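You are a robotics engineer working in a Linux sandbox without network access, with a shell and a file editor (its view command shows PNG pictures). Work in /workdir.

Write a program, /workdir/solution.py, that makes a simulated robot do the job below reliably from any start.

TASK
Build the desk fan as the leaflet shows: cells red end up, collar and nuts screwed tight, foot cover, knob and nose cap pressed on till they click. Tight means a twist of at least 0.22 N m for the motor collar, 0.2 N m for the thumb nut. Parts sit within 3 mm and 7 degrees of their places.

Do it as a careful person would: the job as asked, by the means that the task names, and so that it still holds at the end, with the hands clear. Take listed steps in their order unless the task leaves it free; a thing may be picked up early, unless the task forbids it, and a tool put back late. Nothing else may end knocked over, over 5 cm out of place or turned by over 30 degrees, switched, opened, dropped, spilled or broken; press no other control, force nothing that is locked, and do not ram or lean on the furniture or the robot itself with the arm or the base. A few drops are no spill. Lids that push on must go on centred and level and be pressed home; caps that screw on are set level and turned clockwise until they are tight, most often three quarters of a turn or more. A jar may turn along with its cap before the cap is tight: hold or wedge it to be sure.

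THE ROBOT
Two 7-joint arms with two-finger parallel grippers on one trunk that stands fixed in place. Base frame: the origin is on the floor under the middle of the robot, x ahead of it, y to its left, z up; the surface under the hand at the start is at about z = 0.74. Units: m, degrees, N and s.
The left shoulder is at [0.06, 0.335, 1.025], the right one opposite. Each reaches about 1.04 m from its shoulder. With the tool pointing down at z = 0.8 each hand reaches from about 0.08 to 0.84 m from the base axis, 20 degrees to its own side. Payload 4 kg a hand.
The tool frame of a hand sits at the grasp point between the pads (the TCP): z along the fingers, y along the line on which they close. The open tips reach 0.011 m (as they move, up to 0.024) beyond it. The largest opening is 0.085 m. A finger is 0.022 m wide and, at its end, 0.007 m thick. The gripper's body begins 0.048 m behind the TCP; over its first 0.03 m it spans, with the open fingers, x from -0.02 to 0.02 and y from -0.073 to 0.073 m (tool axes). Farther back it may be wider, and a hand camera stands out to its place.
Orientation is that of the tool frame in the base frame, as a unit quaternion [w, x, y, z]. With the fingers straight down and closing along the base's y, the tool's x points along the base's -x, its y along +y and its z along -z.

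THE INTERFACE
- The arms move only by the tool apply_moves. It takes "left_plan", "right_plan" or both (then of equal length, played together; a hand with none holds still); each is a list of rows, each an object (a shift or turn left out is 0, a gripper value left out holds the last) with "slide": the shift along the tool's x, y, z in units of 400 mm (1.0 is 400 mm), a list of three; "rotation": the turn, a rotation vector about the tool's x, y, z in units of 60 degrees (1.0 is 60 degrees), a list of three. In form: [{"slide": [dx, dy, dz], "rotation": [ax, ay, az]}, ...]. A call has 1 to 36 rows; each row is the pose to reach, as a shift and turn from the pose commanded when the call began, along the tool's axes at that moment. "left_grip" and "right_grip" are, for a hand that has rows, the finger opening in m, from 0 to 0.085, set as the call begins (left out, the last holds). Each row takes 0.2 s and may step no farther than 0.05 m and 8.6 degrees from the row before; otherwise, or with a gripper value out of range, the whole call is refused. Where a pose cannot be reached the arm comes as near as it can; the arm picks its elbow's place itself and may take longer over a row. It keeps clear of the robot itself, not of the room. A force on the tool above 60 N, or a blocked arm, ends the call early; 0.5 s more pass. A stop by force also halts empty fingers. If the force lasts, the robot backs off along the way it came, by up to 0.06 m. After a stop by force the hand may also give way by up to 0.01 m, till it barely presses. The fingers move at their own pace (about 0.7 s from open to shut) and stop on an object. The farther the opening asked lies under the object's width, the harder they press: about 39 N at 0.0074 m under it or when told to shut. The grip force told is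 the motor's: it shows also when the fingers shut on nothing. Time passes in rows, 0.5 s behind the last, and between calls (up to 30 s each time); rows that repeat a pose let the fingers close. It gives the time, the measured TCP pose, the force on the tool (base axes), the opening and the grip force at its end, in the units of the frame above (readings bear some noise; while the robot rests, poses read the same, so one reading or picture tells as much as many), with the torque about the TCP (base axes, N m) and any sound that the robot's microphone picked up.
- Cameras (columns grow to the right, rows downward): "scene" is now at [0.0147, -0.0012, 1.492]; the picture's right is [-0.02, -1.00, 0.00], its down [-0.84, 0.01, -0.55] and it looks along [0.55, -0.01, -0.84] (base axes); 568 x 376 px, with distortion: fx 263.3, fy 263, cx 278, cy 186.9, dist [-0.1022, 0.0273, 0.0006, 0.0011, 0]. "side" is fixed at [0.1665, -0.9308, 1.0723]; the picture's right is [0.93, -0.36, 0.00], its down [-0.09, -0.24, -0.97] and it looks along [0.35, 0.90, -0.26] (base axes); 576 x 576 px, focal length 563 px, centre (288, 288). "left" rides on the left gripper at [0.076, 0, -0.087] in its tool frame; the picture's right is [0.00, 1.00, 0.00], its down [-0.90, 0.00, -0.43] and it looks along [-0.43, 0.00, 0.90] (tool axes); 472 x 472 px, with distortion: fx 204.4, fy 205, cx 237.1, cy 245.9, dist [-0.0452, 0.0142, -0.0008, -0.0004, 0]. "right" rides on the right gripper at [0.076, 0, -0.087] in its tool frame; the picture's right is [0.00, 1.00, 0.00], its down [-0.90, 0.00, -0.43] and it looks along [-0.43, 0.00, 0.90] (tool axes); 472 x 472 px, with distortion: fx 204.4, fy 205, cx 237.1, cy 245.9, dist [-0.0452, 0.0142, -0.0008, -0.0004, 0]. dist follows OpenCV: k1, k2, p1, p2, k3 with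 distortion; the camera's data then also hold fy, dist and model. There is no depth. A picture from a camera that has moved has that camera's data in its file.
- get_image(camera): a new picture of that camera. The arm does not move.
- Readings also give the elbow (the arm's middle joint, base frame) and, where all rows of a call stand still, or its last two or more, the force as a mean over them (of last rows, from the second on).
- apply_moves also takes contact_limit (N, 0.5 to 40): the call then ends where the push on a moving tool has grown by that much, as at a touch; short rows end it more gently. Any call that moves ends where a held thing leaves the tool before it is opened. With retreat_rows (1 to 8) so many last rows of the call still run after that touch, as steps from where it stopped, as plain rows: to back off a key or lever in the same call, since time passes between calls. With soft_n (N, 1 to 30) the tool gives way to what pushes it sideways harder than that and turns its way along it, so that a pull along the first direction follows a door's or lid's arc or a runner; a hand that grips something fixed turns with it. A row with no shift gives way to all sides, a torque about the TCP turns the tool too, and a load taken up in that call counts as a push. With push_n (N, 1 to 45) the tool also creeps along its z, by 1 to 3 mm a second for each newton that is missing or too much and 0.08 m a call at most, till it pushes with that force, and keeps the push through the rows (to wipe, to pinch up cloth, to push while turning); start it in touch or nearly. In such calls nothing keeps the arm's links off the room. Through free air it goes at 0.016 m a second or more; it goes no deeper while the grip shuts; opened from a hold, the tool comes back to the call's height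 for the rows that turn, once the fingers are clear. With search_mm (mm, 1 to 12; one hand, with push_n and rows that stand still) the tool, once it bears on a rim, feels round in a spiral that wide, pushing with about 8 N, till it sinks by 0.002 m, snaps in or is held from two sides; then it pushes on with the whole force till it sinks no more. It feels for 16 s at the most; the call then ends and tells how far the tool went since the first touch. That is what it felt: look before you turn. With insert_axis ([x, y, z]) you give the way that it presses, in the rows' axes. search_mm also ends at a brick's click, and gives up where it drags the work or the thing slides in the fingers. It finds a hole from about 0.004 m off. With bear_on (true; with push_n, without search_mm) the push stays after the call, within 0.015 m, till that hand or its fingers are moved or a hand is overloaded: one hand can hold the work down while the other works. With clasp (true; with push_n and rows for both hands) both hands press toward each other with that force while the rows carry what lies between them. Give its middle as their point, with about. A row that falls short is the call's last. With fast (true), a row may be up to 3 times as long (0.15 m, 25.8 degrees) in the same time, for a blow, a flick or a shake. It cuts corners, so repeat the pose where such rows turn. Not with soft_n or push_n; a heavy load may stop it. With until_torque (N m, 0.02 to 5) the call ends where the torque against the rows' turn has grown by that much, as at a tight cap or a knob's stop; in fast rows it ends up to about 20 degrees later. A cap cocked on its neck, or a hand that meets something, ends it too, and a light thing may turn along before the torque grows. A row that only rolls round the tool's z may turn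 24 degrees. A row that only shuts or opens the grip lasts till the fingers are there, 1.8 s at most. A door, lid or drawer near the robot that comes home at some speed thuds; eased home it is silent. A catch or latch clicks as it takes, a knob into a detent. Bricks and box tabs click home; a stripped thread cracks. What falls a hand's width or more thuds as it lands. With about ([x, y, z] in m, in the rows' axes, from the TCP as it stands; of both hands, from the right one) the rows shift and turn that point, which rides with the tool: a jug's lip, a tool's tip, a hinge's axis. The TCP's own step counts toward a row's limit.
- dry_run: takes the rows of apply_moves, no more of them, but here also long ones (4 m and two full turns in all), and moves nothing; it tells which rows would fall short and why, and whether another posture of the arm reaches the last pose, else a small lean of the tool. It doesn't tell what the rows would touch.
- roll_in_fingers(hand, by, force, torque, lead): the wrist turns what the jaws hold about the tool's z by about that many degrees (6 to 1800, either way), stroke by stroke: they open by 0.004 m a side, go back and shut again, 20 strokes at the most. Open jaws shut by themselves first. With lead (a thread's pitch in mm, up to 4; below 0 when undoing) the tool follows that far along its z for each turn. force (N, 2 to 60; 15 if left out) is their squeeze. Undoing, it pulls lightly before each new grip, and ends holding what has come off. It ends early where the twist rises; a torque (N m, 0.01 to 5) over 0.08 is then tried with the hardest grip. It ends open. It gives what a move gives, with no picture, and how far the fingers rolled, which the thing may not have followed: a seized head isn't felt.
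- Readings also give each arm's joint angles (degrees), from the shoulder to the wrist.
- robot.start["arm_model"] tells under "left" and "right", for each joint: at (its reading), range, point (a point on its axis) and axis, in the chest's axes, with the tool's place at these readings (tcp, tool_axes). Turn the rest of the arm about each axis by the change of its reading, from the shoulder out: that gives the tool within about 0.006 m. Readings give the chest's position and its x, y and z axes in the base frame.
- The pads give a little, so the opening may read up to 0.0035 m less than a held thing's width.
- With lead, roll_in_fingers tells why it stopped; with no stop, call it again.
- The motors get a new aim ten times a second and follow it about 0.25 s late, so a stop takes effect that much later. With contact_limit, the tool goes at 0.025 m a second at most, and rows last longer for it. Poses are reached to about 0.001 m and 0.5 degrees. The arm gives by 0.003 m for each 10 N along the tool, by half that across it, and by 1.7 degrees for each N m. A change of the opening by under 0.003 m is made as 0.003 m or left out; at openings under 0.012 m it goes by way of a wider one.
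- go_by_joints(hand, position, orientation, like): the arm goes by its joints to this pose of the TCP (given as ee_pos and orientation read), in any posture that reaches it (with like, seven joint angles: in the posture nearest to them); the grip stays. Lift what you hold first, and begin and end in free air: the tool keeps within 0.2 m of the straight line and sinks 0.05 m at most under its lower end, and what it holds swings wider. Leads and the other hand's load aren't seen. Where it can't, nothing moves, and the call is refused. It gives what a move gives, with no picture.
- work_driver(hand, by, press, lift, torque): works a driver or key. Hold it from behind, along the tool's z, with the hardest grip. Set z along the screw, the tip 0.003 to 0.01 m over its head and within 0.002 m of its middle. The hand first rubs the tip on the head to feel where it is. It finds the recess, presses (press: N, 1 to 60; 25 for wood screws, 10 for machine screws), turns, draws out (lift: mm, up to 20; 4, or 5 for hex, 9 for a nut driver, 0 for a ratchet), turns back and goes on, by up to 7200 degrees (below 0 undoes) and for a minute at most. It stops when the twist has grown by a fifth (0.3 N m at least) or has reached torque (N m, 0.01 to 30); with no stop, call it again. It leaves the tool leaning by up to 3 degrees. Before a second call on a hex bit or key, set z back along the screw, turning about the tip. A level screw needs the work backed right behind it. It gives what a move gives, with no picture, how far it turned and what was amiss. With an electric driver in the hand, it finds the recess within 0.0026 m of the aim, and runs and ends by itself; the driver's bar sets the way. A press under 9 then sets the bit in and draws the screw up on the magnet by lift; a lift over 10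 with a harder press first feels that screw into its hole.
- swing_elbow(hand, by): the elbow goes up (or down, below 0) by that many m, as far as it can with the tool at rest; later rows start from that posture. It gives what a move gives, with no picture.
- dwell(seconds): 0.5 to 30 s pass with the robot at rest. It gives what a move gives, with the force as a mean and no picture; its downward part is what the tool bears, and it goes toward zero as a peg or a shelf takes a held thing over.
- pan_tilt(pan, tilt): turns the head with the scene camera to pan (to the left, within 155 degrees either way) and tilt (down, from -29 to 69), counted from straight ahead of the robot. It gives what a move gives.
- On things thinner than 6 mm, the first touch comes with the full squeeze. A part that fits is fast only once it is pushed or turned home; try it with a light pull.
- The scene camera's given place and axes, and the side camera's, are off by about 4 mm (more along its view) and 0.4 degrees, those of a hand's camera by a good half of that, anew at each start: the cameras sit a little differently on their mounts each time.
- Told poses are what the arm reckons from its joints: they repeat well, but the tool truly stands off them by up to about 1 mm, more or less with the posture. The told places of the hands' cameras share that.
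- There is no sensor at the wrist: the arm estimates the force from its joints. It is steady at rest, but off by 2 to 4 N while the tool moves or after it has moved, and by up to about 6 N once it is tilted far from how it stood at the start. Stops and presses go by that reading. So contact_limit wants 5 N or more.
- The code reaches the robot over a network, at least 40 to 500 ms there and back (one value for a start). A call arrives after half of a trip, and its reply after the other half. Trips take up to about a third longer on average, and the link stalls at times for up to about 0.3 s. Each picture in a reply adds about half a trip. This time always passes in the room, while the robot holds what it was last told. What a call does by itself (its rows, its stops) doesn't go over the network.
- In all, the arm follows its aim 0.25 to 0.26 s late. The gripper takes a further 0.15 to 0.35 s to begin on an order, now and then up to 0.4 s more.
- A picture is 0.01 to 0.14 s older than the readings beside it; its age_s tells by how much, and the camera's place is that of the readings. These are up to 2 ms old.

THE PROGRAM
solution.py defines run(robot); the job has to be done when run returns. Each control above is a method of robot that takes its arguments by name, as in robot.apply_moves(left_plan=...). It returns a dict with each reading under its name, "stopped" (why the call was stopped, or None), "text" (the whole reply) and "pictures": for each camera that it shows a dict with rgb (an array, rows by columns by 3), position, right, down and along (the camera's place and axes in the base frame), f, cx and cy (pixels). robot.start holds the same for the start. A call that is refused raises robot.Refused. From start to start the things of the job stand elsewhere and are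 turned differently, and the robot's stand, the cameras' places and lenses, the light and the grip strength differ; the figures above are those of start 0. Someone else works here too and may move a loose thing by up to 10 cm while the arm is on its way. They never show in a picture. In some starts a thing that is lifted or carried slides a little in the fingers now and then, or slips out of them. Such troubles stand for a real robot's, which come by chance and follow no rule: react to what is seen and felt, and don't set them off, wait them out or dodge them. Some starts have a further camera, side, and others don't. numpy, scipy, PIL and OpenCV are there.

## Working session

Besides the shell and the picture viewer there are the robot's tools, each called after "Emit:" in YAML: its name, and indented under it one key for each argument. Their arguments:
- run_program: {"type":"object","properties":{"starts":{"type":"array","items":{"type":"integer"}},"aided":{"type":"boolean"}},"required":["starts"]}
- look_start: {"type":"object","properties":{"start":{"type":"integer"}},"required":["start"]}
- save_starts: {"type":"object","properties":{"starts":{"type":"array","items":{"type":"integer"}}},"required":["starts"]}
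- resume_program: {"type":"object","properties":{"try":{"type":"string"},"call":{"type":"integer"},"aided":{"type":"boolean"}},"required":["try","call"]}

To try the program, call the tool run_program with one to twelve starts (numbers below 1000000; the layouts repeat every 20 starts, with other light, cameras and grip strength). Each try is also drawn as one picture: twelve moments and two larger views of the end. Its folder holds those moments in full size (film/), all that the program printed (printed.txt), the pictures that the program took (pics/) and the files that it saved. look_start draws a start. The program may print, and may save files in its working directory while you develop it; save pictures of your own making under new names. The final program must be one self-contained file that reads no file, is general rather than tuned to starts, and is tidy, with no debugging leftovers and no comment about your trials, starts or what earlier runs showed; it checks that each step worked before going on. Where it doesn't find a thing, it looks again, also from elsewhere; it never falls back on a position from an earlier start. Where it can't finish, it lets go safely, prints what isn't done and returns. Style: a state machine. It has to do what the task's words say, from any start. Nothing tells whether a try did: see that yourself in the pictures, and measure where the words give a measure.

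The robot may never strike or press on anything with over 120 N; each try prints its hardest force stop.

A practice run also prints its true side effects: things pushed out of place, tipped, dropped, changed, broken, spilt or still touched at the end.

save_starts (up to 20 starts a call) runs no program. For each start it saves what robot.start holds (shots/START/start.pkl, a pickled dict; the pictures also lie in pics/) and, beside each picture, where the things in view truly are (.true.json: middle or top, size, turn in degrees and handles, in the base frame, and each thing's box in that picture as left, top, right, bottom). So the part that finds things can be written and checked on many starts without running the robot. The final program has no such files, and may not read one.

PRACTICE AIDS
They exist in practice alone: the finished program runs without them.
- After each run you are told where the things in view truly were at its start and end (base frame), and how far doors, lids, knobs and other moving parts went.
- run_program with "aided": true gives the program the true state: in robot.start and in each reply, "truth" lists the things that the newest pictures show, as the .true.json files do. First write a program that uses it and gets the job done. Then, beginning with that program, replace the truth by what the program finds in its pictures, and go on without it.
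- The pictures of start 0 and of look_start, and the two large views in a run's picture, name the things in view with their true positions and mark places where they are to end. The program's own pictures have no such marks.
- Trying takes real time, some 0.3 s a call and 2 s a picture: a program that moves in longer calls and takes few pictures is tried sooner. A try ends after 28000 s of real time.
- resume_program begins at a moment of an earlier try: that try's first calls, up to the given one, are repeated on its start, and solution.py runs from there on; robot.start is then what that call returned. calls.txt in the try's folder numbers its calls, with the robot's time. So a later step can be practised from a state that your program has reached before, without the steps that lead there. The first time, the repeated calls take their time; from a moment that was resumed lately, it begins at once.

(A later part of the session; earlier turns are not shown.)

View /workdir/v/m0.png

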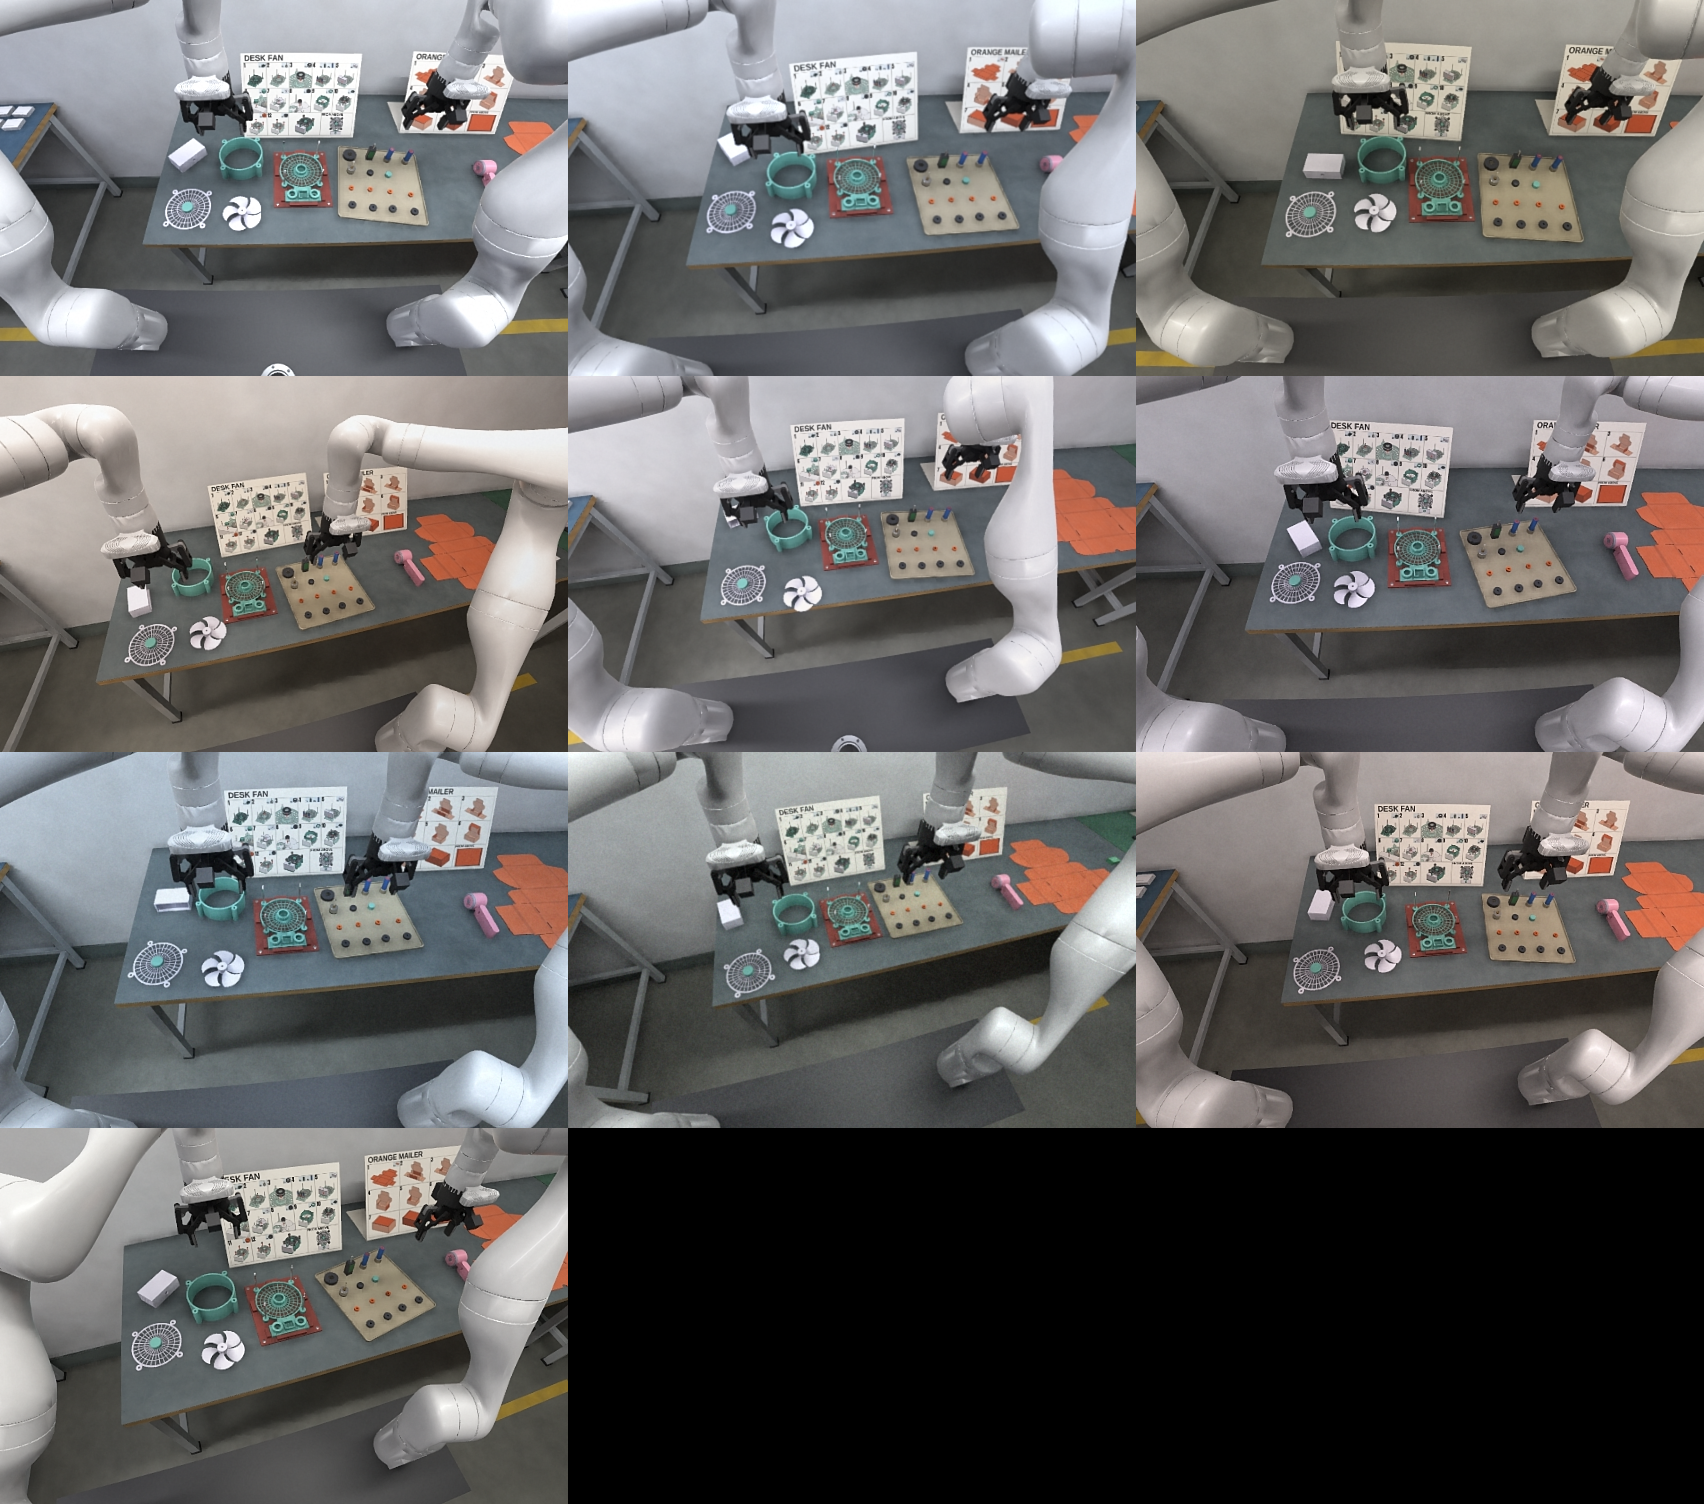

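View /workdir/v/m1.png

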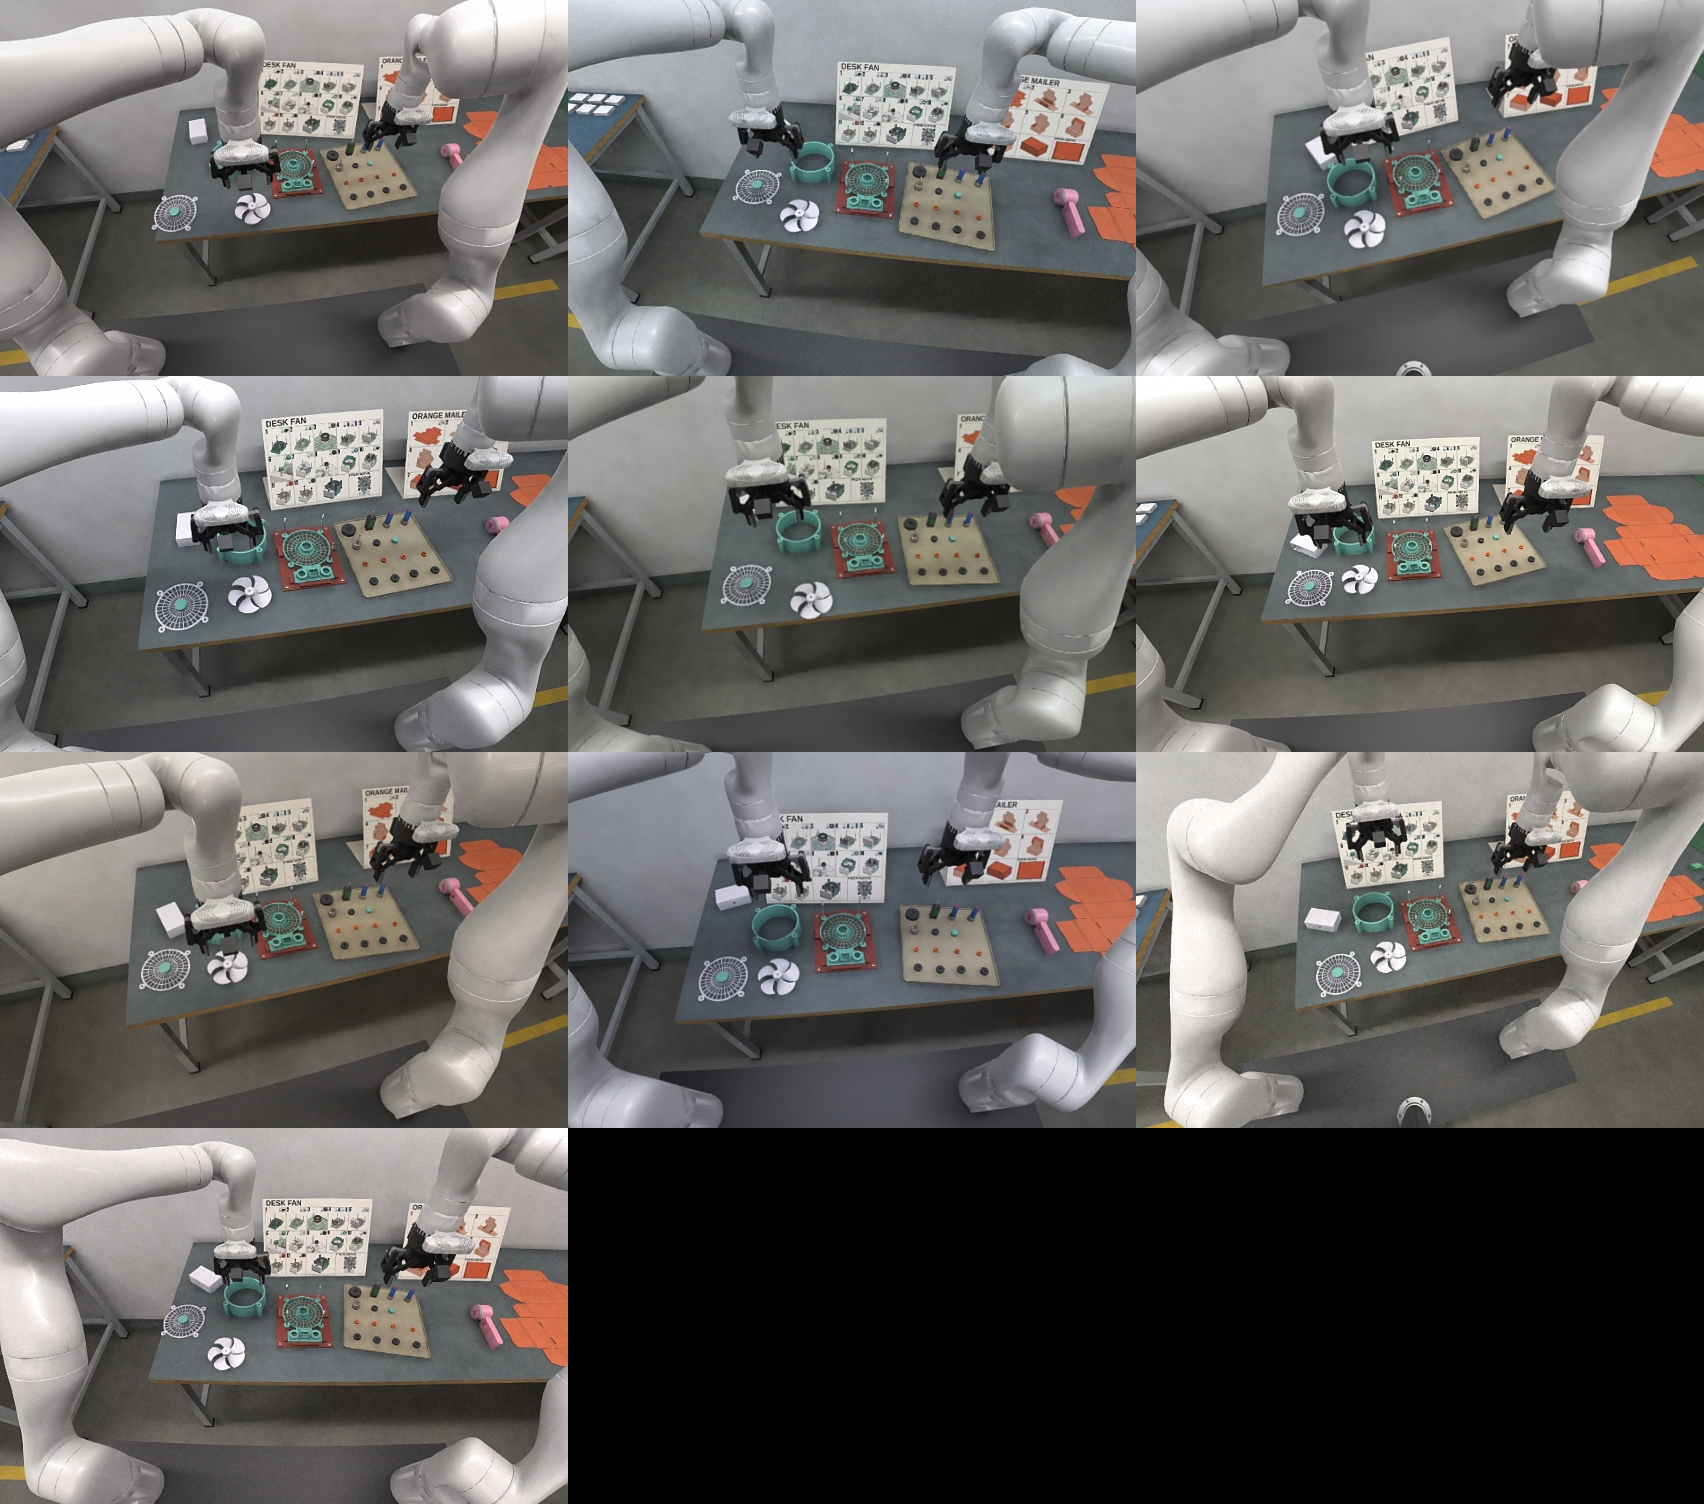

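```bash
cd /workdir; python3 -c "
import json,glob,pickle
for i in range(20):
    th={}
    for f in glob.glob(f'shots/{i}/pics/*.true.json'):
        for t in json.load(open(f))['things']:
            th[(t['name'],tuple(t['centre']))]=t
    s=pickle.load(open(f'shots/{i}/start.pkl','rb'))
    print('==',i,list(s['pictures']),s['left_ee_pos'],s['right_ee_pos'],s['head pan, tilt'],s['chest position'], 'f',s['pictures']['left']['f'],s['pictures']['right']['f'],s['pictures']['left']['rgb'].shape)
    if i<3:
      for k,t in sorted(th.items()): print('  ',t['name'],t['centre'],t['size'],t['yaw'],t['tilt'],[x for x in t if x not in ('name','centre','size','yaw','tilt','box','foot_top_z')])
    else:
      print('   ',' '.join(f\"{t['name'][-5:]}{t['centre']}{t['yaw']:.0f}/{t['tilt']}\" for k,t in sorted(th.items()) if t['name'] in ('foot cover','fan drum','front guard','white fan rotor','desk fan motor','speed switch')))
"
```

```text
== 0 ['scene', 'right', 'left', 'side'] [0.4443, 0.1189, 1.0693] [0.496, -0.3834, 1.0315] [-0.9, 57.0] [0.0, 0.0001, 1.0248] f 204.4 204.4 (472, 472, 3)
   blue cell [0.6, -0.476, 0.776] [0.018, 0.018, 0.065] -101.0 0 []
   blue cell [0.609, -0.409, 0.776] [0.018, 0.018, 0.065] -93.0 0 []
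   desk fan motor [0.561, -0.266, 0.772] [0.028, 0.028, 0.056] -100.0 0 []
   fan drum [0.608, 0.118, 0.768] [0.15, 0.15, 0.056] -87.0 0 []
   foot cover [0.632, 0.317, 0.76] [0.116, 0.04, 0.069] -42.0 90 []
   front guard [0.422, 0.285, 0.747] [0.15, 0.15, 0.014] -93.0 0 []
   motor collar [0.629, -0.273, 0.751] [0.048, 0.048, 0.015] -99.0 0 []
   nose cap [0.551, -0.335, 0.75] [0.024, 0.024, 0.013] -93.0 0 []
   orange bush [0.458, -0.457, 0.748] [0.016, 0.014, 0.008] -99.0 0 []
   orange bush [0.471, -0.387, 0.748] [0.016, 0.014, 0.008] -99.0 0 []
   orange bush [0.481, -0.32, 0.748] [0.016, 0.014, 0.008] -95.0 0 []
   orange bush [0.488, -0.257, 0.748] [0.016, 0.014, 0.008] -96.0 0 []
   speed knob [0.54, -0.397, 0.751] [0.022, 0.022, 0.014] -104.0 0 []
   speed switch [0.619, -0.344, 0.784] [0.024, 0.02, 0.08] -99.0 0 []
   thumb nut [0.421, -0.247, 0.75] [0.025, 0.025, 0.013] -93.0 0 []
   white fan rotor [0.402, 0.105, 0.75] [0.122, 0.116, 0.021] -71.0 0 []
== 1 ['scene', 'right', 'left', 'side'] [0.4481, 0.1017, 1.0573] [0.5334, -0.4487, 1.0158] [-4.7, 53.4] [-0.0, -0.0001, 1.0248] f 204.4 204.4 (472, 472, 3)
   blue cell [0.639, -0.514, 0.776] [0.018, 0.018, 0.065] -94.0 0 []
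   blue cell [0.64, -0.446, 0.776] [0.018, 0.018, 0.065] -86.0 0 []
   desk fan motor [0.574, -0.31, 0.772] [0.028, 0.028, 0.056] -93.0 0 []
   fan drum [0.624, 0.117, 0.768] [0.15, 0.15, 0.056] -97.0 0 []
   foot cover [0.77, 0.33, 0.76] [0.116, 0.04, 0.069] -146.0 90 []
   front guard [0.517, 0.305, 0.747] [0.15, 0.15, 0.014] 3.0 0 []
   motor collar [0.643, -0.308, 0.751] [0.048, 0.048, 0.015] -92.0 0 []
   nose cap [0.573, -0.379, 0.75] [0.024, 0.024, 0.013] -86.0 0 []
   orange bush [0.496, -0.511, 0.748] [0.016, 0.014, 0.008] -92.0 0 []
   orange bush [0.5, -0.441, 0.748] [0.016, 0.014, 0.008] -92.0 0 []
   orange bush [0.501, -0.309, 0.748] [0.016, 0.014, 0.008] -89.0 0 []
   orange bush [0.502, -0.373, 0.748] [0.016, 0.014, 0.008] -87.0 0 []
   speed knob [0.57, -0.442, 0.751] [0.022, 0.022, 0.014] -97.0 0 []
   speed switch [0.642, -0.38, 0.784] [0.024, 0.02, 0.08] -92.0 0 []
   thumb nut [0.433, -0.308, 0.75] [0.025, 0.025, 0.013] -86.0 0 []
   white fan rotor [0.444, 0.117, 0.75] [0.122, 0.116, 0.021] -114.0 0 []
== 2 ['scene', 'right', 'left', 'side'] [0.4537, 0.0762, 1.0533] [0.5257, -0.4486, 0.993] [-1.1, 57.7] [-0.0001, 0.0002, 1.0248] f 204.4 204.4 (472, 472, 3)
   blue cell [0.55, -0.468, 0.776] [0.018, 0.018, 0.065] -98.0 0 []
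   blue cell [0.557, -0.4, 0.776] [0.018, 0.018, 0.065] -90.0 0 []
   desk fan motor [0.501, -0.26, 0.772] [0.028, 0.028, 0.056] -98.0 0 []
   fan drum [0.58, 0.087, 0.768] [0.15, 0.15, 0.056] -87.0 0 []
   foot cover [0.563, 0.272, 0.76] [0.116, 0.04, 0.069] -93.0 90 []
   front guard [0.403, 0.295, 0.747] [0.15, 0.15, 0.014] -84.0 0 []
   motor collar [0.57, -0.263, 0.751] [0.048, 0.048, 0.015] -97.0 0 []
   nose cap [0.495, -0.329, 0.75] [0.024, 0.024, 0.013] -90.0 0 []
   orange bush [0.408, -0.455, 0.748] [0.016, 0.014, 0.008] -96.0 0 []
   orange bush [0.418, -0.385, 0.748] [0.016, 0.014, 0.008] -96.0 0 []
   orange bush [0.425, -0.317, 0.748] [0.016, 0.014, 0.008] -92.0 0 []
   orange bush [0.428, -0.254, 0.748] [0.016, 0.014, 0.008] -93.0 0 []
   speed knob [0.487, -0.392, 0.751] [0.022, 0.022, 0.014] -101.0 0 []
   speed switch [0.564, -0.335, 0.784] [0.024, 0.02, 0.08] -96.0 0 []
   thumb nut [0.361, -0.248, 0.75] [0.025, 0.025, 0.013] -90.0 0 []
   white fan rotor [0.402, 0.105, 0.75] [0.122, 0.116, 0.021] -101.0 0 []
== 3 ['scene', 'right', 'left', 'side'] [0.4362, 0.1439, 1.0891] [0.4738, -0.2669, 1.0317] [-13.2, 44.9] [-0.0, 0.0001, 1.0247] f 204.4 204.4 (472, 472, 3)
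    motor[0.624, -0.224, 0.772]-89/0  drum[0.742, 0.152, 0.768]-95/0 cover[0.678, 0.355, 0.76]-168/90 guard[0.494, 0.297, 0.747]-15/0 witch[0.698, -0.289, 0.784]-87/0 rotor[0.495, 0.111, 0.75]-179/0
== 4 ['scene', 'right', 'left', 'side'] [0.4428, 0.1247, 1.046] [0.5551, -0.4209, 1.027] [-8.6, 57.4] [-0.0, 0.0002, 1.0248] f 204.4 204.4 (472, 472, 3)
    motor[0.586, -0.273, 0.772]-98/0  drum[0.659, 0.116, 0.768]19/0 cover[0.769, 0.304, 0.76]110/90 guard[0.457, 0.277, 0.747]88/0 witch[0.647, -0.349, 0.784]-97/0 rotor[0.396, 0.082, 0.75]20/0
== 5 ['scene', 'right', 'left', 'side'] [0.4384, 0.1388, 1.0786] [0.5316, -0.3326, 0.9965] [-2.6, 54.1] [-0.0001, -0.0, 1.0249] f 204.4 204.4 (472, 472, 3)
    motor[0.579, -0.246, 0.772]-84/0  drum[0.649, 0.169, 0.768]-87/0 cover[0.662, 0.337, 0.76]-147/90 guard[0.503, 0.34, 0.747]-90/0 witch[0.657, -0.304, 0.784]-83/0 rotor[0.469, 0.157, 0.75]-107/0
== 6 ['scene', 'right', 'left', 'side'] [0.455, 0.0672, 1.0861] [0.4754, -0.2647, 1.0332] [-5.5, 53.2] [-0.0, -0.0, 1.0251] f 204.4 204.4 (472, 472, 3)
    motor[0.673, -0.26, 0.772]-89/0  drum[0.745, 0.107, 0.768]-105/0 cover[0.765, 0.275, 0.76]89/90 guard[0.522, 0.301, 0.747]-20/0 witch[0.745, -0.325, 0.784]-88/0 rotor[0.482, 0.105, 0.75]125/0
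== 7 ['scene', 'right', 'left', 'side'] [0.455, 0.0661, 1.0936] [0.4376, -0.3213, 1.0825] [-14.1, 54.1] [-0.0001, -0.0001, 1.0249] f 204.4 204.4 (472, 472, 3)
    motor[0.687, -0.354, 0.772]-92/0  drum[0.686, 0.007, 0.768]-85/0 cover[0.758, 0.249, 0.76]12/90 guard[0.493, 0.191, 0.747]108/0 witch[0.757, -0.423, 0.784]-91/0 rotor[0.519, 0.006, 0.75]-80/0
== 8 ['scene', 'right', 'left', 'side'] [0.4544, 0.0737, 1.0577] [0.4454, -0.313, 1.0688] [-6.1, 54.6] [-0.0, 0.0001, 1.0248] f 204.4 204.4 (472, 472, 3)
    motor[0.612, -0.373, 0.772]-101/0  drum[0.662, 0.102, 0.768]-100/0 cover[0.718, 0.262, 0.76]-10/90 guard[0.456, 0.26, 0.747]16/0 witch[0.67, -0.451, 0.784]-100/0 rotor[0.484, 0.046, 0.75]107/0
== 9 ['scene', 'right', 'left', 'side'] [0.5417, -0.0357, 1.0633] [0.4706, -0.5871, 1.0064] [-16.5, 55.2] [0.0, -0.0, 1.0247] f 204.4 204.4 (472, 472, 3)
    motor[0.533, -0.402, 0.772]-81/0  drum[0.623, 0.013, 0.768]-86/0 cover[0.714, 0.179, 0.76]-48/90 guard[0.514, 0.203, 0.747]95/0 witch[0.615, -0.456, 0.784]-80/0 rotor[0.439, 0.015, 0.75]11/0
== 10 ['scene', 'right', 'left', 'side'] [0.3756, 0.0214, 1.0413] [0.5032, -0.3738, 0.9869] [-7.0, 53.5] [0.0, 0.0, 1.0247] f 204.4 204.4 (472, 472, 3)
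    motor[0.627, -0.319, 0.772]-86/0  drum[0.71, 0.098, 0.768]78/0 cover[0.902, 0.246, 0.76]-172/90 guard[0.501, 0.302, 0.747]172/0 witch[0.702, -0.38, 0.784]-85/0 rotor[0.487, 0.029, 0.75]17/0
== 11 ['scene', 'right', 'left', 'side'] [0.4891, 0.2368, 1.0154] [0.5017, -0.209, 1.0155] [6.6, 50.8] [-0.0, -0.0001, 1.0248] f 204.4 204.4 (472, 472, 3)
    motor[0.653, -0.165, 0.772]-100/0  drum[0.709, 0.208, 0.768]-85/0 cover[0.875, 0.366, 0.76]-132/90 guard[0.596, 0.381, 0.747]-91/0 witch[0.713, -0.242, 0.784]-99/0 rotor[0.495, 0.209, 0.75]2/0
== 12 ['scene', 'right', 'left', 'side'] [0.3765, 0.0013, 1.0522] [0.4487, -0.3664, 1.0658] [-13.6, 58.0] [-0.0, -0.0001, 1.0249] f 204.4 204.4 (472, 472, 3)
    motor[0.491, -0.313, 0.772]-83/0  drum[0.516, 0.068, 0.768]-91/0 cover[0.672, 0.16, 0.76]-154/90 guard[0.452, 0.246, 0.747]-9/0 witch[0.57, -0.37, 0.784]-82/0 rotor[0.353, 0.052, 0.75]-92/0
== 13 ['scene', 'right', 'left', 'side'] [0.4592, 0.028, 0.9848] [0.4858, -0.4654, 1.0311] [-8.5, 53.5] [0.0001, 0.0001, 1.0249] f 204.4 204.4 (472, 472, 3)
    motor[0.599, -0.352, 0.772]-89/0  drum[0.66, 0.007, 0.768]-100/0 cover[0.744, 0.182, 0.76]0/90 guard[0.464, 0.197, 0.747]-83/0 witch[0.672, -0.417, 0.784]-88/0 rotor[0.475, 0.001, 0.75]81/0
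== 14 ['scene', 'right', 'left', 'side'] [0.4531, 0.0783, 1.0848] [0.4614, -0.3448, 1.0409] [-7.5, 53.0] [-0.0, 0.0003, 1.0249] f 204.4 204.4 (472, 472, 3)
    motor[0.644, -0.326, 0.772]-99/0  drum[0.718, 0.062, 0.768]89/0 cover[0.875, 0.233, 0.76]26/90 guard[0.537, 0.236, 0.747]-99/0 witch[0.705, -0.403, 0.784]-98/0 rotor[0.456, 0.039, 0.75]-133/0
== 15 ['scene', 'right', 'left', 'side'] [0.4413, 0.1295, 1.0771] [0.4577, -0.2931, 1.0689] [-4.1, 50.5] [0.0001, -0.0001, 1.0249] f 204.4 204.4 (472, 472, 3)
    motor[0.713, -0.236, 0.772]-80/0  drum[0.775, 0.174, 0.768]-88/0 cover[0.751, 0.347, 0.76]61/90 guard[0.564, 0.317, 0.747]-97/0 witch[0.795, -0.289, 0.784]-79/0 rotor[0.583, 0.147, 0.75]-92/0
== 16 ['scene', 'right', 'left', 'side'] [0.3761, -0.014, 1.0348] [0.4649, -0.421, 1.0582] [-14.7, 52.2] [0.0001, -0.0, 1.0249] f 204.4 204.4 (472, 472, 3)
    motor[0.641, -0.377, 0.772]-98/0  drum[0.688, 0.009, 0.768]-91/0 cover[0.742, 0.163, 0.76]-162/90 guard[0.559, 0.194, 0.747]-12/0 witch[0.703, -0.453, 0.784]-97/0 rotor[0.519, 0.005, 0.75]-85/0
== 17 ['scene', 'right', 'left', 'side'] [0.4477, 0.105, 1.0645] [0.4692, -0.2744, 1.0494] [-4.8, 55.2] [0.0, -0.0, 1.0249] f 204.4 204.4 (472, 472, 3)
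    motor[0.546, -0.277, 0.772]-101/0  drum[0.586, 0.174, 0.768]-87/0 cover[0.75, 0.346, 0.76]-75/90 guard[0.426, 0.335, 0.747]-87/0 witch[0.604, -0.356, 0.784]-100/0 rotor[0.416, 0.164, 0.75]-91/0
== 18 ['scene', 'right', 'left', 'side'] [0.5427, -0.0386, 1.0788] [0.4756, -0.4089, 1.0151] [-12.8, 57.7] [-0.0001, -0.0, 1.025] f 204.4 204.4 (472, 472, 3)
    motor[0.584, -0.396, 0.772]-96/0  drum[0.607, 0.009, 0.768]-94/0 cover[0.617, 0.203, 0.76]-113/90 guard[0.392, 0.163, 0.747]-174/0 witch[0.648, -0.47, 0.784]-95/0 rotor[0.418, -0.015, 0.75]-81/0
== 19 ['scene', 'right', 'left', 'side'] [0.5356, 0.0933, 0.9853] [0.4519, -0.3017, 1.0739] [0.6, 52.1] [-0.0001, -0.0001, 1.0249] f 204.4 204.4 (472, 472, 3)
    motor[0.646, -0.291, 0.772]-101/0  drum[0.672, 0.123, 0.768]-93/0 cover[0.773, 0.293, 0.76]-125/90 guard[0.578, 0.343, 0.747]-93/0 witch[0.704, -0.37, 0.784]-100/0 rotor[0.444, 0.168, 0.75]78/0
```

```bash
cd /workdir; cat > dev.py <<'EOF'
import json, pickle, numpy as np, cv2
def loadcam(png):
    c=json.load(open(png[:-4]+'.json'))
    for k in ('position','right','down','along','dist'):
        if k in c: c[k]=np.array(c[k],float)
    c['rgb']=cv2.imread(png)[:,:,::-1].copy()
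    return c
def K(c): return np.array([[c['f'],0,c['cx']],[0,c.get('fy',c['f']),c['cy']],[0,0,1.]])
def Rc(c):
    M=np.array([c['right'],c['down'],c['along']]); u,_,v=np.linalg.svd(M); return u@v
def ray(c,uv):
    uv=np.array(uv,float).reshape(-1,1,2)
    n=cv2.undistortPointsIter(uv,K(c),np.array(c.get('dist',np.zeros(5)),float),None,None,(3,30,1e-9)).reshape(-1,2)
    d=np.c_[n,np.ones(len(n))]@Rc(c); return d/np.linalg.norm(d,axis=1,keepdims=True)
def onz(c,uv,z):
    d=ray(c,uv); return c['position']+d*((z-c['position'][2])/d[:,2])[:,None]
def proj(c,P):
    P=np.array(P,float).reshape(-1,3); q=(P-c['position'])@Rc(c).T
    x=q[:,0]/q[:,2]; y=q[:,1]/q[:,2]; k1,k2,p1,p2,k3=c.get('dist',np.zeros(5)); r=x*x+y*y
    s=1+k1*r+k2*r*r+k3*r**3
    return np.c_[c['f']*(x*s+2*p1*x*y+p2*(r+2*x*x))+c['cx'], c.get('fy',c['f'])*(y*s+p1*(r+2*y*y)+2*p2*x*y)+c['cy']]
def tri(obs):
    A=np.zeros((3,3));b=np.zeros(3)
    for c,uv in obs:
        d=ray(c,uv)[0];M=np.eye(3)-np.outer(d,d);A+=M;b+=M@c['position']
    return np.linalg.solve(A,b)
EOF
python3 -c "
from dev import *
s=loadcam('shots/0/pics/000_scene.png'); d=loadcam('shots/0/pics/000_side.png')
print(onz(s,[(247,136),(353,136)],0.74))
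print(tri([(s,(361,54)),(d,(575,184))]))
print(tri([(s,(241,54)),(d,(418,172))]))
print(onz(s,[(302,170),(302,195),(274,208),(330,208),(278,152),(328,152)],0.755))
"
```

```text
[[ 0.74435619  0.10865416  0.74      ]
 [ 0.73926807 -0.30917606  0.74      ]]
[ 0.86580138 -0.29836618  1.01007287]
[0.86906106 0.11178219 1.00742839]
[[ 0.56315246 -0.09385485  0.755     ]
 [ 0.46112809 -0.08708593  0.755     ]
 [ 0.41428107  0.0050087   0.755     ]
 [ 0.41114662 -0.1733057   0.755     ]
 [ 0.64674525 -0.01145495  0.755     ]
 [ 0.64433978 -0.1951907   0.755     ]]
```

```bash
cd /workdir; cat > xlib.py <<'EOF'
import numpy as np, cv2, json
from scipy.spatial.transform import Rotation as Rot
def q2R(q): return Rot.from_quat([q[1],q[2],q[3],q[0]]).as_matrix()
def R2q(R):
    q=Rot.from_matrix(R).as_quat(); return [float(q[3]),float(q[0]),float(q[1]),float(q[2])]
DOWN=np.diag([-1.,1,-1])
def Rz(a): return Rot.from_euler('z',a,degrees=True).as_matrix()
def Ry(a): return Rot.from_euler('y',a,degrees=True).as_matrix()
def Rx(a): return Rot.from_euler('x',a,degrees=True).as_matrix()
CAM=np.array([0.076,0,-0.087])
class X:
    def __init__(s,robot):
        s.r=robot; s.last=robot.start
    def pose(s,h): return np.array(s.last[h+'_ee_pos']), q2R(s.last[h+'_orientation'])
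    def rows(s,h,p,R,step=0.04,ang=8.0,n=None):
        p0,R0=s.pose(h)
        d=R0.T@(np.array(p)-p0); rv=Rot.from_matrix(R0.T@R).as_rotvec(degrees=True)
        n=n or max(1,int(np.ceil(np.linalg.norm(d)/step)),int(np.ceil(np.linalg.norm(rv)/ang)))
        return [{'slide':[float(v) for v in d*k/n/0.4],'rotation':[float(v) for v in rv*k/n/60]} for k in range(1,n+1)]
    def go(s,h,p,R=None,grip=None,step=0.04,ang=8.0,hold=0,**kw):
        if R is None: R=s.pose(h)[1]
        while True:
            rows=s.rows(h,p,R,step,ang); more=len(rows)+hold>36
            rows=rows[:36] if more else rows+[rows[-1]]*hold
            a={h+'_plan':rows}; a.update(kw)
            if grip is not None: a[h+'_grip']=grip
            s.last=s.r.apply_moves(**a)
            if not more or s.last['stopped']: break
        e=np.array(s.last[h+'_ee_pos'])-p
        if s.last['stopped'] or np.linalg.norm(e)>0.003: print('  go',h,np.round(p,4),'err',np.round(e,4),s.last['stopped'])
        return s.last
    def look(s,h,c,R,pic=True):
        s.go(h,np.array(c)-R@CAM,R,hold=2)
        if pic: return s.r.get_image(camera=h)
EOF
cat > e1.py <<'EOF'
def run(robot):
    x=X(robot)
    r=x.go('right',[0.45,-0.55,1.05],DOWN)
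    print(r['text']); print(r.keys(), list(r.get('pictures',{})))
    R=Ry(-39.4)@DOWN
    up=np.array([np.sin(np.radians(25)),0,np.cos(np.radians(25))]); n=np.array([-up[2],0,up[0]])
    for s_,ys in ((0.30,(0.04,-0.10,-0.24)),(0.22,(-0.24,-0.10,0.04)),(0.15,(0.04,-0.10,-0.24))):
        for y in ys:
            c=np.array([0.742,y,0.74])+up*s_+n*0.15
            r=x.look('left',c,R)
    print(r['text'])
    x.go('left',[0.55,-0.1,1.0],DOWN)
    # fixture
    R=Ry(25.6)@DOWN
    for c in ([0.50,-0.09,1.0],[0.60,-0.09,0.97],[0.50,-0.09,0.97]):
        x.look('left',c,R)
    for c in ([0.40,-0.09,0.95],[0.48,-0.09,0.95]):
        x.look('left',c,DOWN)
    for c in ([0.63,0.12,0.97],[0.66,0.32,0.95],[0.46,0.285,0.92],[0.44,0.105,0.90]):
        x.look('left',c,R)
    x.go('left',[0.45,0.3,1.05],DOWN)
    for c in ([0.62,-0.30,0.97],[0.62,-0.43,0.97],[0.50,-0.43,0.90],[0.50,-0.30,0.90]):
        x.look('right',c,R)
    for c in ([0.47,-0.30,0.94],[0.47,-0.43,0.94]):
        x.look('right',c,DOWN)
    robot.get_image(camera='side');robot.get_image(camera='scene')
EOF
cat xlib.py e1.py > solution.py
```

```text
(no output)
```

Emit:
run_program:
  starts: [0]
  aided: true

```text
start 0: the program ran to its end; ended at 55 s after 53 calls; force stops 0; side effects: none; picture: runs/002_start0/film.png
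truly, at the start (base frame, m): desk fan motor middle [0.561, -0.266, 0.772], turned -100.0 degrees; blue cell middle [0.609, -0.409, 0.776], turned -93.0 degrees; blue cell middle [0.6, -0.476, 0.776], turned -101.0 degrees; speed switch middle [0.619, -0.344, 0.784], turned -99.0 degrees; white fan rotor middle [0.402, 0.105, 0.75], turned -71.0 degrees; fan drum middle [0.608, 0.118, 0.768], turned -87.0 degrees; front guard middle [0.422, 0.285, 0.747], turned -93.0 degrees; orange bush middle [0.488, -0.257, 0.748], turned -96.0 degrees; orange bush middle [0.481, -0.32, 0.748], turned -95.0 degrees; orange bush middle [0.471, -0.387, 0.748], turned -99.0 degrees; orange bush middle [0.458, -0.457, 0.748], turned -99.0 degrees; motor collar middle [0.629, -0.273, 0.751], turned -99.0 degrees; foot cover middle [0.632, 0.317, 0.76], turned -42.0 degrees; speed knob middle [0.54, -0.397, 0.751], turned -104.0 degrees; nose cap middle [0.551, -0.335, 0.75], turned -93.0 degrees; thumb nut middle [0.421, -0.247, 0.75], turned -93.0 degrees
truly, at the end (base frame, m): desk fan motor middle [0.561, -0.266, 0.772], turned -100.0 degrees; blue cell middle [0.609, -0.409, 0.776], turned -93.0 degrees; blue cell middle [0.6, -0.476, 0.776], turned -101.0 degrees; speed switch middle [0.619, -0.344, 0.784], turned -99.0 degrees; white fan rotor middle [0.402, 0.105, 0.75], turned -71.0 degrees; fan drum middle [0.608, 0.118, 0.768], turned -87.0 degrees; front guard middle [0.422, 0.285, 0.747], turned -93.0 degrees; orange bush middle [0.488, -0.257, 0.748], turned -96.0 degrees; orange bush middle [0.481, -0.32, 0.748], turned -95.0 degrees; orange bush middle [0.471, -0.387, 0.748], turned -99.0 degrees; orange bush middle [0.458, -0.457, 0.748], turned -99.0 degrees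; motor collar middle [0.629, -0.273, 0.751], turned -99.0 degrees; foot cover middle [0.632, 0.317, 0.76], turned -42.0 degrees; speed knob middle [0.54, -0.397, 0.751], turned -104.0 degrees; nose cap middle [0.551, -0.335, 0.75], turned -93.0 degrees; thumb nut middle [0.421, -0.247, 0.75], turned -93.0 degrees
time_s: 1.6
left_ee_pos: [0.4443, 0.1189, 1.0694]
left_orientation: [0.002, -0.001, 1.0, -0.001]
left_contact_force: [1.1, -0.3, 0.5]
left_torque: [0.18, 0.1, 0.01]
left_grip_width: 0.0852
left_gripper_force: 0.0
left_joint angles: [0.7, 22.5, -42.2, 80.0, 15.1, 82.9, 137.4]
left_elbow: [0.2171, 0.3351, 1.4152]
right_ee_pos: [0.4498, -0.5507, 1.0497]
right_orientation: [0.001, 0.0, 1.0, 0.002]
right_contact_force: [-0.3, 0.0, 0.3]
right_torque: [-0.14, -0.04, -0.05]
right_grip_width: 0.0852
right_gripper_force: 0.0
right_joint angles: [5.0, 24.5, 53.5, 83.4, -19.9, 82.0, -131.2]
right_elbow: [0.239, -0.3219, 1.4049]
right joints allow a turn about the tool's z of: [80.0, -330.0]
chest position: [0.0, 0.0001, 1.0248]
chest axes: [[1.0, 0.0, 0.0], [0.0, 1.0, 0.0], [0.0, 0.0, 1.0]]
head pan, tilt: [-0.9, 57.0]
dict_keys(['stopped', 'text', 'time_s', 'left_ee_pos', 'left_orientation', 'left_contact_force', 'left_torque', 'left_grip_width', 'left_gripper_force', 'left_joint angles', 'left_elbow', 'right_ee_pos', 'right_orientation', 'right_contact_force', 'right_torque', 'right_grip_width', 'right_gripper_force', 'right_joint angles', 'right_elbow', "right joints allow a turn about the tool's z of", 'chest position', 'chest axes', 'head pan, tilt', 'truth', 'pictures']) []
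  go left [ 0.8468 -0.1     1.0563] err [-0.0013  0.0817 -0.0004] None
  go left [ 0.8468 -0.24    1.0563] err [-0.0028  0.2148 -0.0011] None
  go left [ 0.813  -0.24    0.9838] err [0.0274 0.1984 0.0638] None
  go left [ 0.7834 -0.24    0.9204] err [-0.0017  0.0711 -0.0009] None
taken
  go left [ 0.5309 -0.09    0.8887] err [ 0.0031 -0.0013  0.0273] None
  go left [ 0.6309 -0.09    0.8587] err [-0.0959 -0.0014  0.0563] None
  go left [ 0.5309 -0.09    0.8587] err [-0.      0.0011  0.0277] None
  go left [0.6609 0.12   0.8587] err [-0.0276 -0.0583  0.0019] None
  go left [0.6909 0.32   0.8387] err [-0.0324 -0.1481  0.0105] None
  go right [ 0.6509 -0.3     0.8587] err [-0.004  -0.0027  0.0011] None
  go right [ 0.6509 -0.43    0.8587] err [-0.0027  0.0311  0.0003] None
```

```bash
cd /workdir/runs/002_start0; ls . pics film; cat calls.txt | cut -c1-250 | head -60
```

```text
.:
calls.txt
film
film.png
pics
printed.txt
solution.py

film:
00_0s.png
01_6s.png
02_12s.png
03_17s.png
04_23s.png
05_29s.png
06_29s.png
07_36s.png
08_44s.png
09_50s.png
10_54s.png
11_55s.png

pics:
000_left.json
000_left.png
000_right.json
000_right.png
000_scene.json
000_scene.png
000_side.json
000_side.png
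003_left.json
003_left.png
006_left.json
006_left.png
008_left.json
008_left.png
010_left.json
010_left.png
012_left.json
012_left.png
015_left.json
015_left.png
017_left.json
017_left.png
019_left.json
019_left.png
022_left.json
022_left.png
025_left.json
025_left.png
028_left.json
028_left.png
030_left.json
030_left.png
032_left.json
032_left.png
035_left.json
035_left.png
037_left.json
037_left.png
039_left.json
039_left.png
042_left.json
042_left.png
044_left.json
044_left.png
048_right.json
048_right.png
050_right.json
050_right.png
052_right.json
052_right.png
055_right.json
055_right.png
057_right.json
057_right.png
059_right.json
059_right.png
060_side.json
060_side.png
061_scene.json
061_scene.png
1 1.6 s apply_moves
2 4.8 s apply_moves
3 4.8 s get_image
4 6.1 s apply_moves
5 6.2 s get_image
6 7.1 s apply_moves
7 7.2 s get_image
8 8.6 s apply_moves
9 8.7 s get_image
10 10.3 s apply_moves
11 10.3 s get_image
12 12.3 s apply_moves
13 12.4 s get_image
14 13.8 s apply_moves
15 13.9 s get_image
16 15.7 s apply_moves
17 15.7 s get_image
18 17.4 s apply_moves
19 17.5 s get_image
20 19.7 s apply_moves
21 21.4 s apply_moves
22 21.5 s get_image
23 23.2 s apply_moves
24 23.2 s get_image
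25 25.2 s apply_moves
26 25.3 s get_image
27 27.6 s apply_moves
28 27.7 s get_image
29 29.3 s apply_moves
30 29.4 s get_image
31 31.5 s apply_moves
32 31.5 s get_image
33 33.5 s apply_moves
34 33.6 s get_image
35 36.4 s apply_moves
36 36.4 s get_image
37 38.5 s apply_moves
38 38.5 s get_image
39 40.9 s apply_moves
40 43.7 s apply_moves
41 43.8 s get_image
42 46.2 s apply_moves
43 46.3 s get_image
44 48.5 s apply_moves
45 48.5 s get_image
46 50.4 s apply_moves
47 50.5 s get_image
48 52.3 s apply_moves
49 52.4 s get_image
50 54.2 s apply_moves
51 54.2 s get_image
52 54.4 s get_image
53 54.5 s get_image
```

```bash
cd /workdir; cat >> dev.py <<'EOF'
def mosaic(ims,cols):
    h=max(i.shape[0] for i in ims); w=max(i.shape[1] for i in ims)
    rows=(len(ims)+cols-1)//cols
    M=np.zeros((rows*h,cols*w,3),np.uint8)
    for k,i in enumerate(ims):
        if i.ndim==2: i=np.dstack([i]*3)
        M[k//cols*h:k//cols*h+i.shape[0],k%cols*w:k%cols*w+i.shape[1]]=i
    return M
def save(n,rgb): cv2.imwrite(n,np.ascontiguousarray(rgb[:,:,::-1]) if rgb.ndim==3 else rgb)
def plane(c,o,ex,ey,w,h,res):
    gx,gy=np.meshgrid(np.arange(int(w/res))*res,np.arange(int(h/res))*res)
    P=np.array(o)+gx[...,None]*np.array(ex)+gy[...,None]*np.array(ey)
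    uv=proj(c,P).reshape(gx.shape+(2,)).astype(np.float32)
    return cv2.remap(c['rgb'],uv[...,0],uv[...,1],cv2.INTER_CUBIC)
EOF
python3 -c "
from dev import *
import glob
fs=sorted(glob.glob('runs/002_start0/pics/0[0-2][0-9]_left.png'))[1:10]
save('v/a.png',mosaic([loadcam(f)['rgb'][::-1,::-1] for f in fs],3))
"
```

```text
(no output)
```

View /workdir/v/a.png

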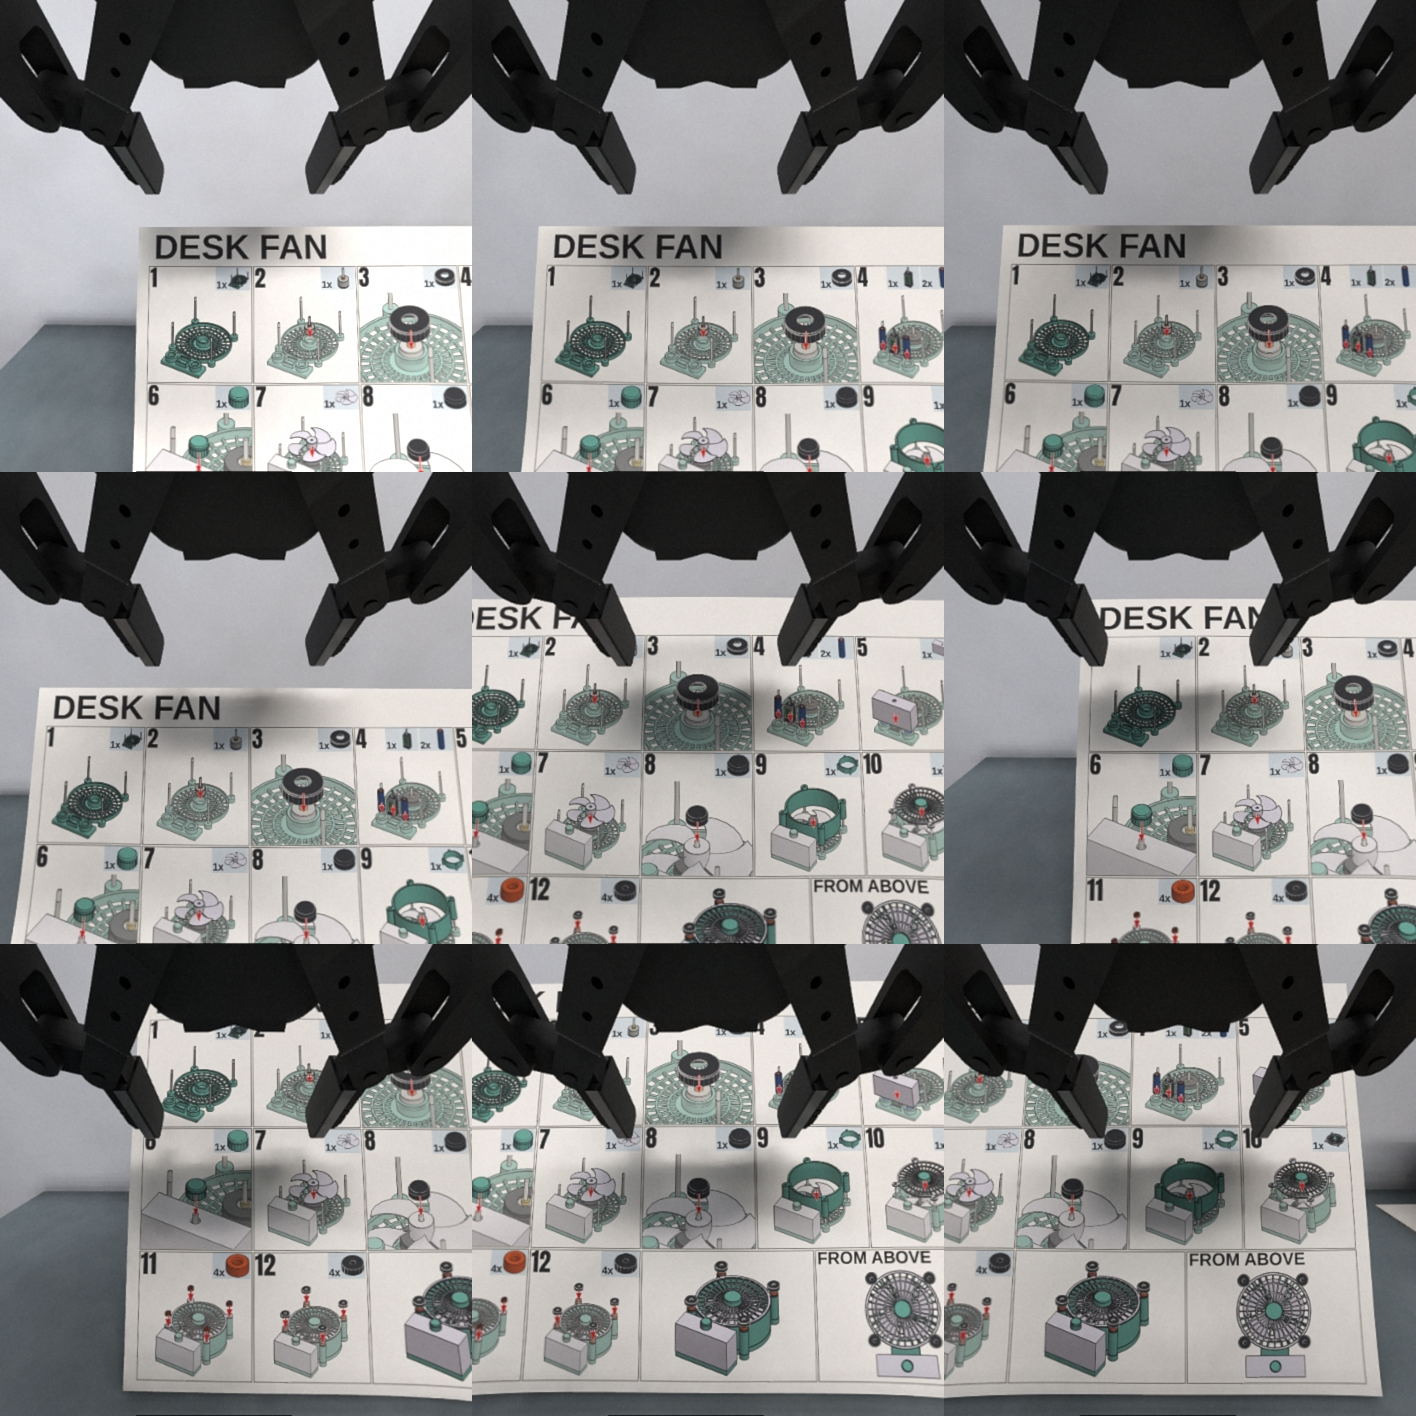

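```bash
cd /workdir; python3 -c "
from dev import *
import glob
P='runs/002_start0/pics/'
def cr(f,x0,y0,x1,y1,s=4): return cv2.resize(loadcam(P+f)['rgb'][::-1,::-1][y0:y1,x0:x1].copy(),None,fx=s,fy=s,interpolation=cv2.INTER_CUBIC)
a=cr('010_left.png',30,245,472,472,3.5); b=cr('012_left.png',270,160,472,410,3.5); c=cr('022_left.png',90,185,440,450,3.5)
save('v/a.png',a); save('v/b.png',mosaic([c],1)); save('v/c.png',b)
fs=['025','028','030','032','035','037','039','042','044']
save('v/d.png',mosaic([loadcam(P+f+'_left.png')['rgb'] for f in fs],3))
fs=['048','050','052','055','057','059']
save('v/e.png',mosaic([loadcam(P+f+'_right.png')['rgb'] for f in fs],3))
"
```

```text
(no output)
```

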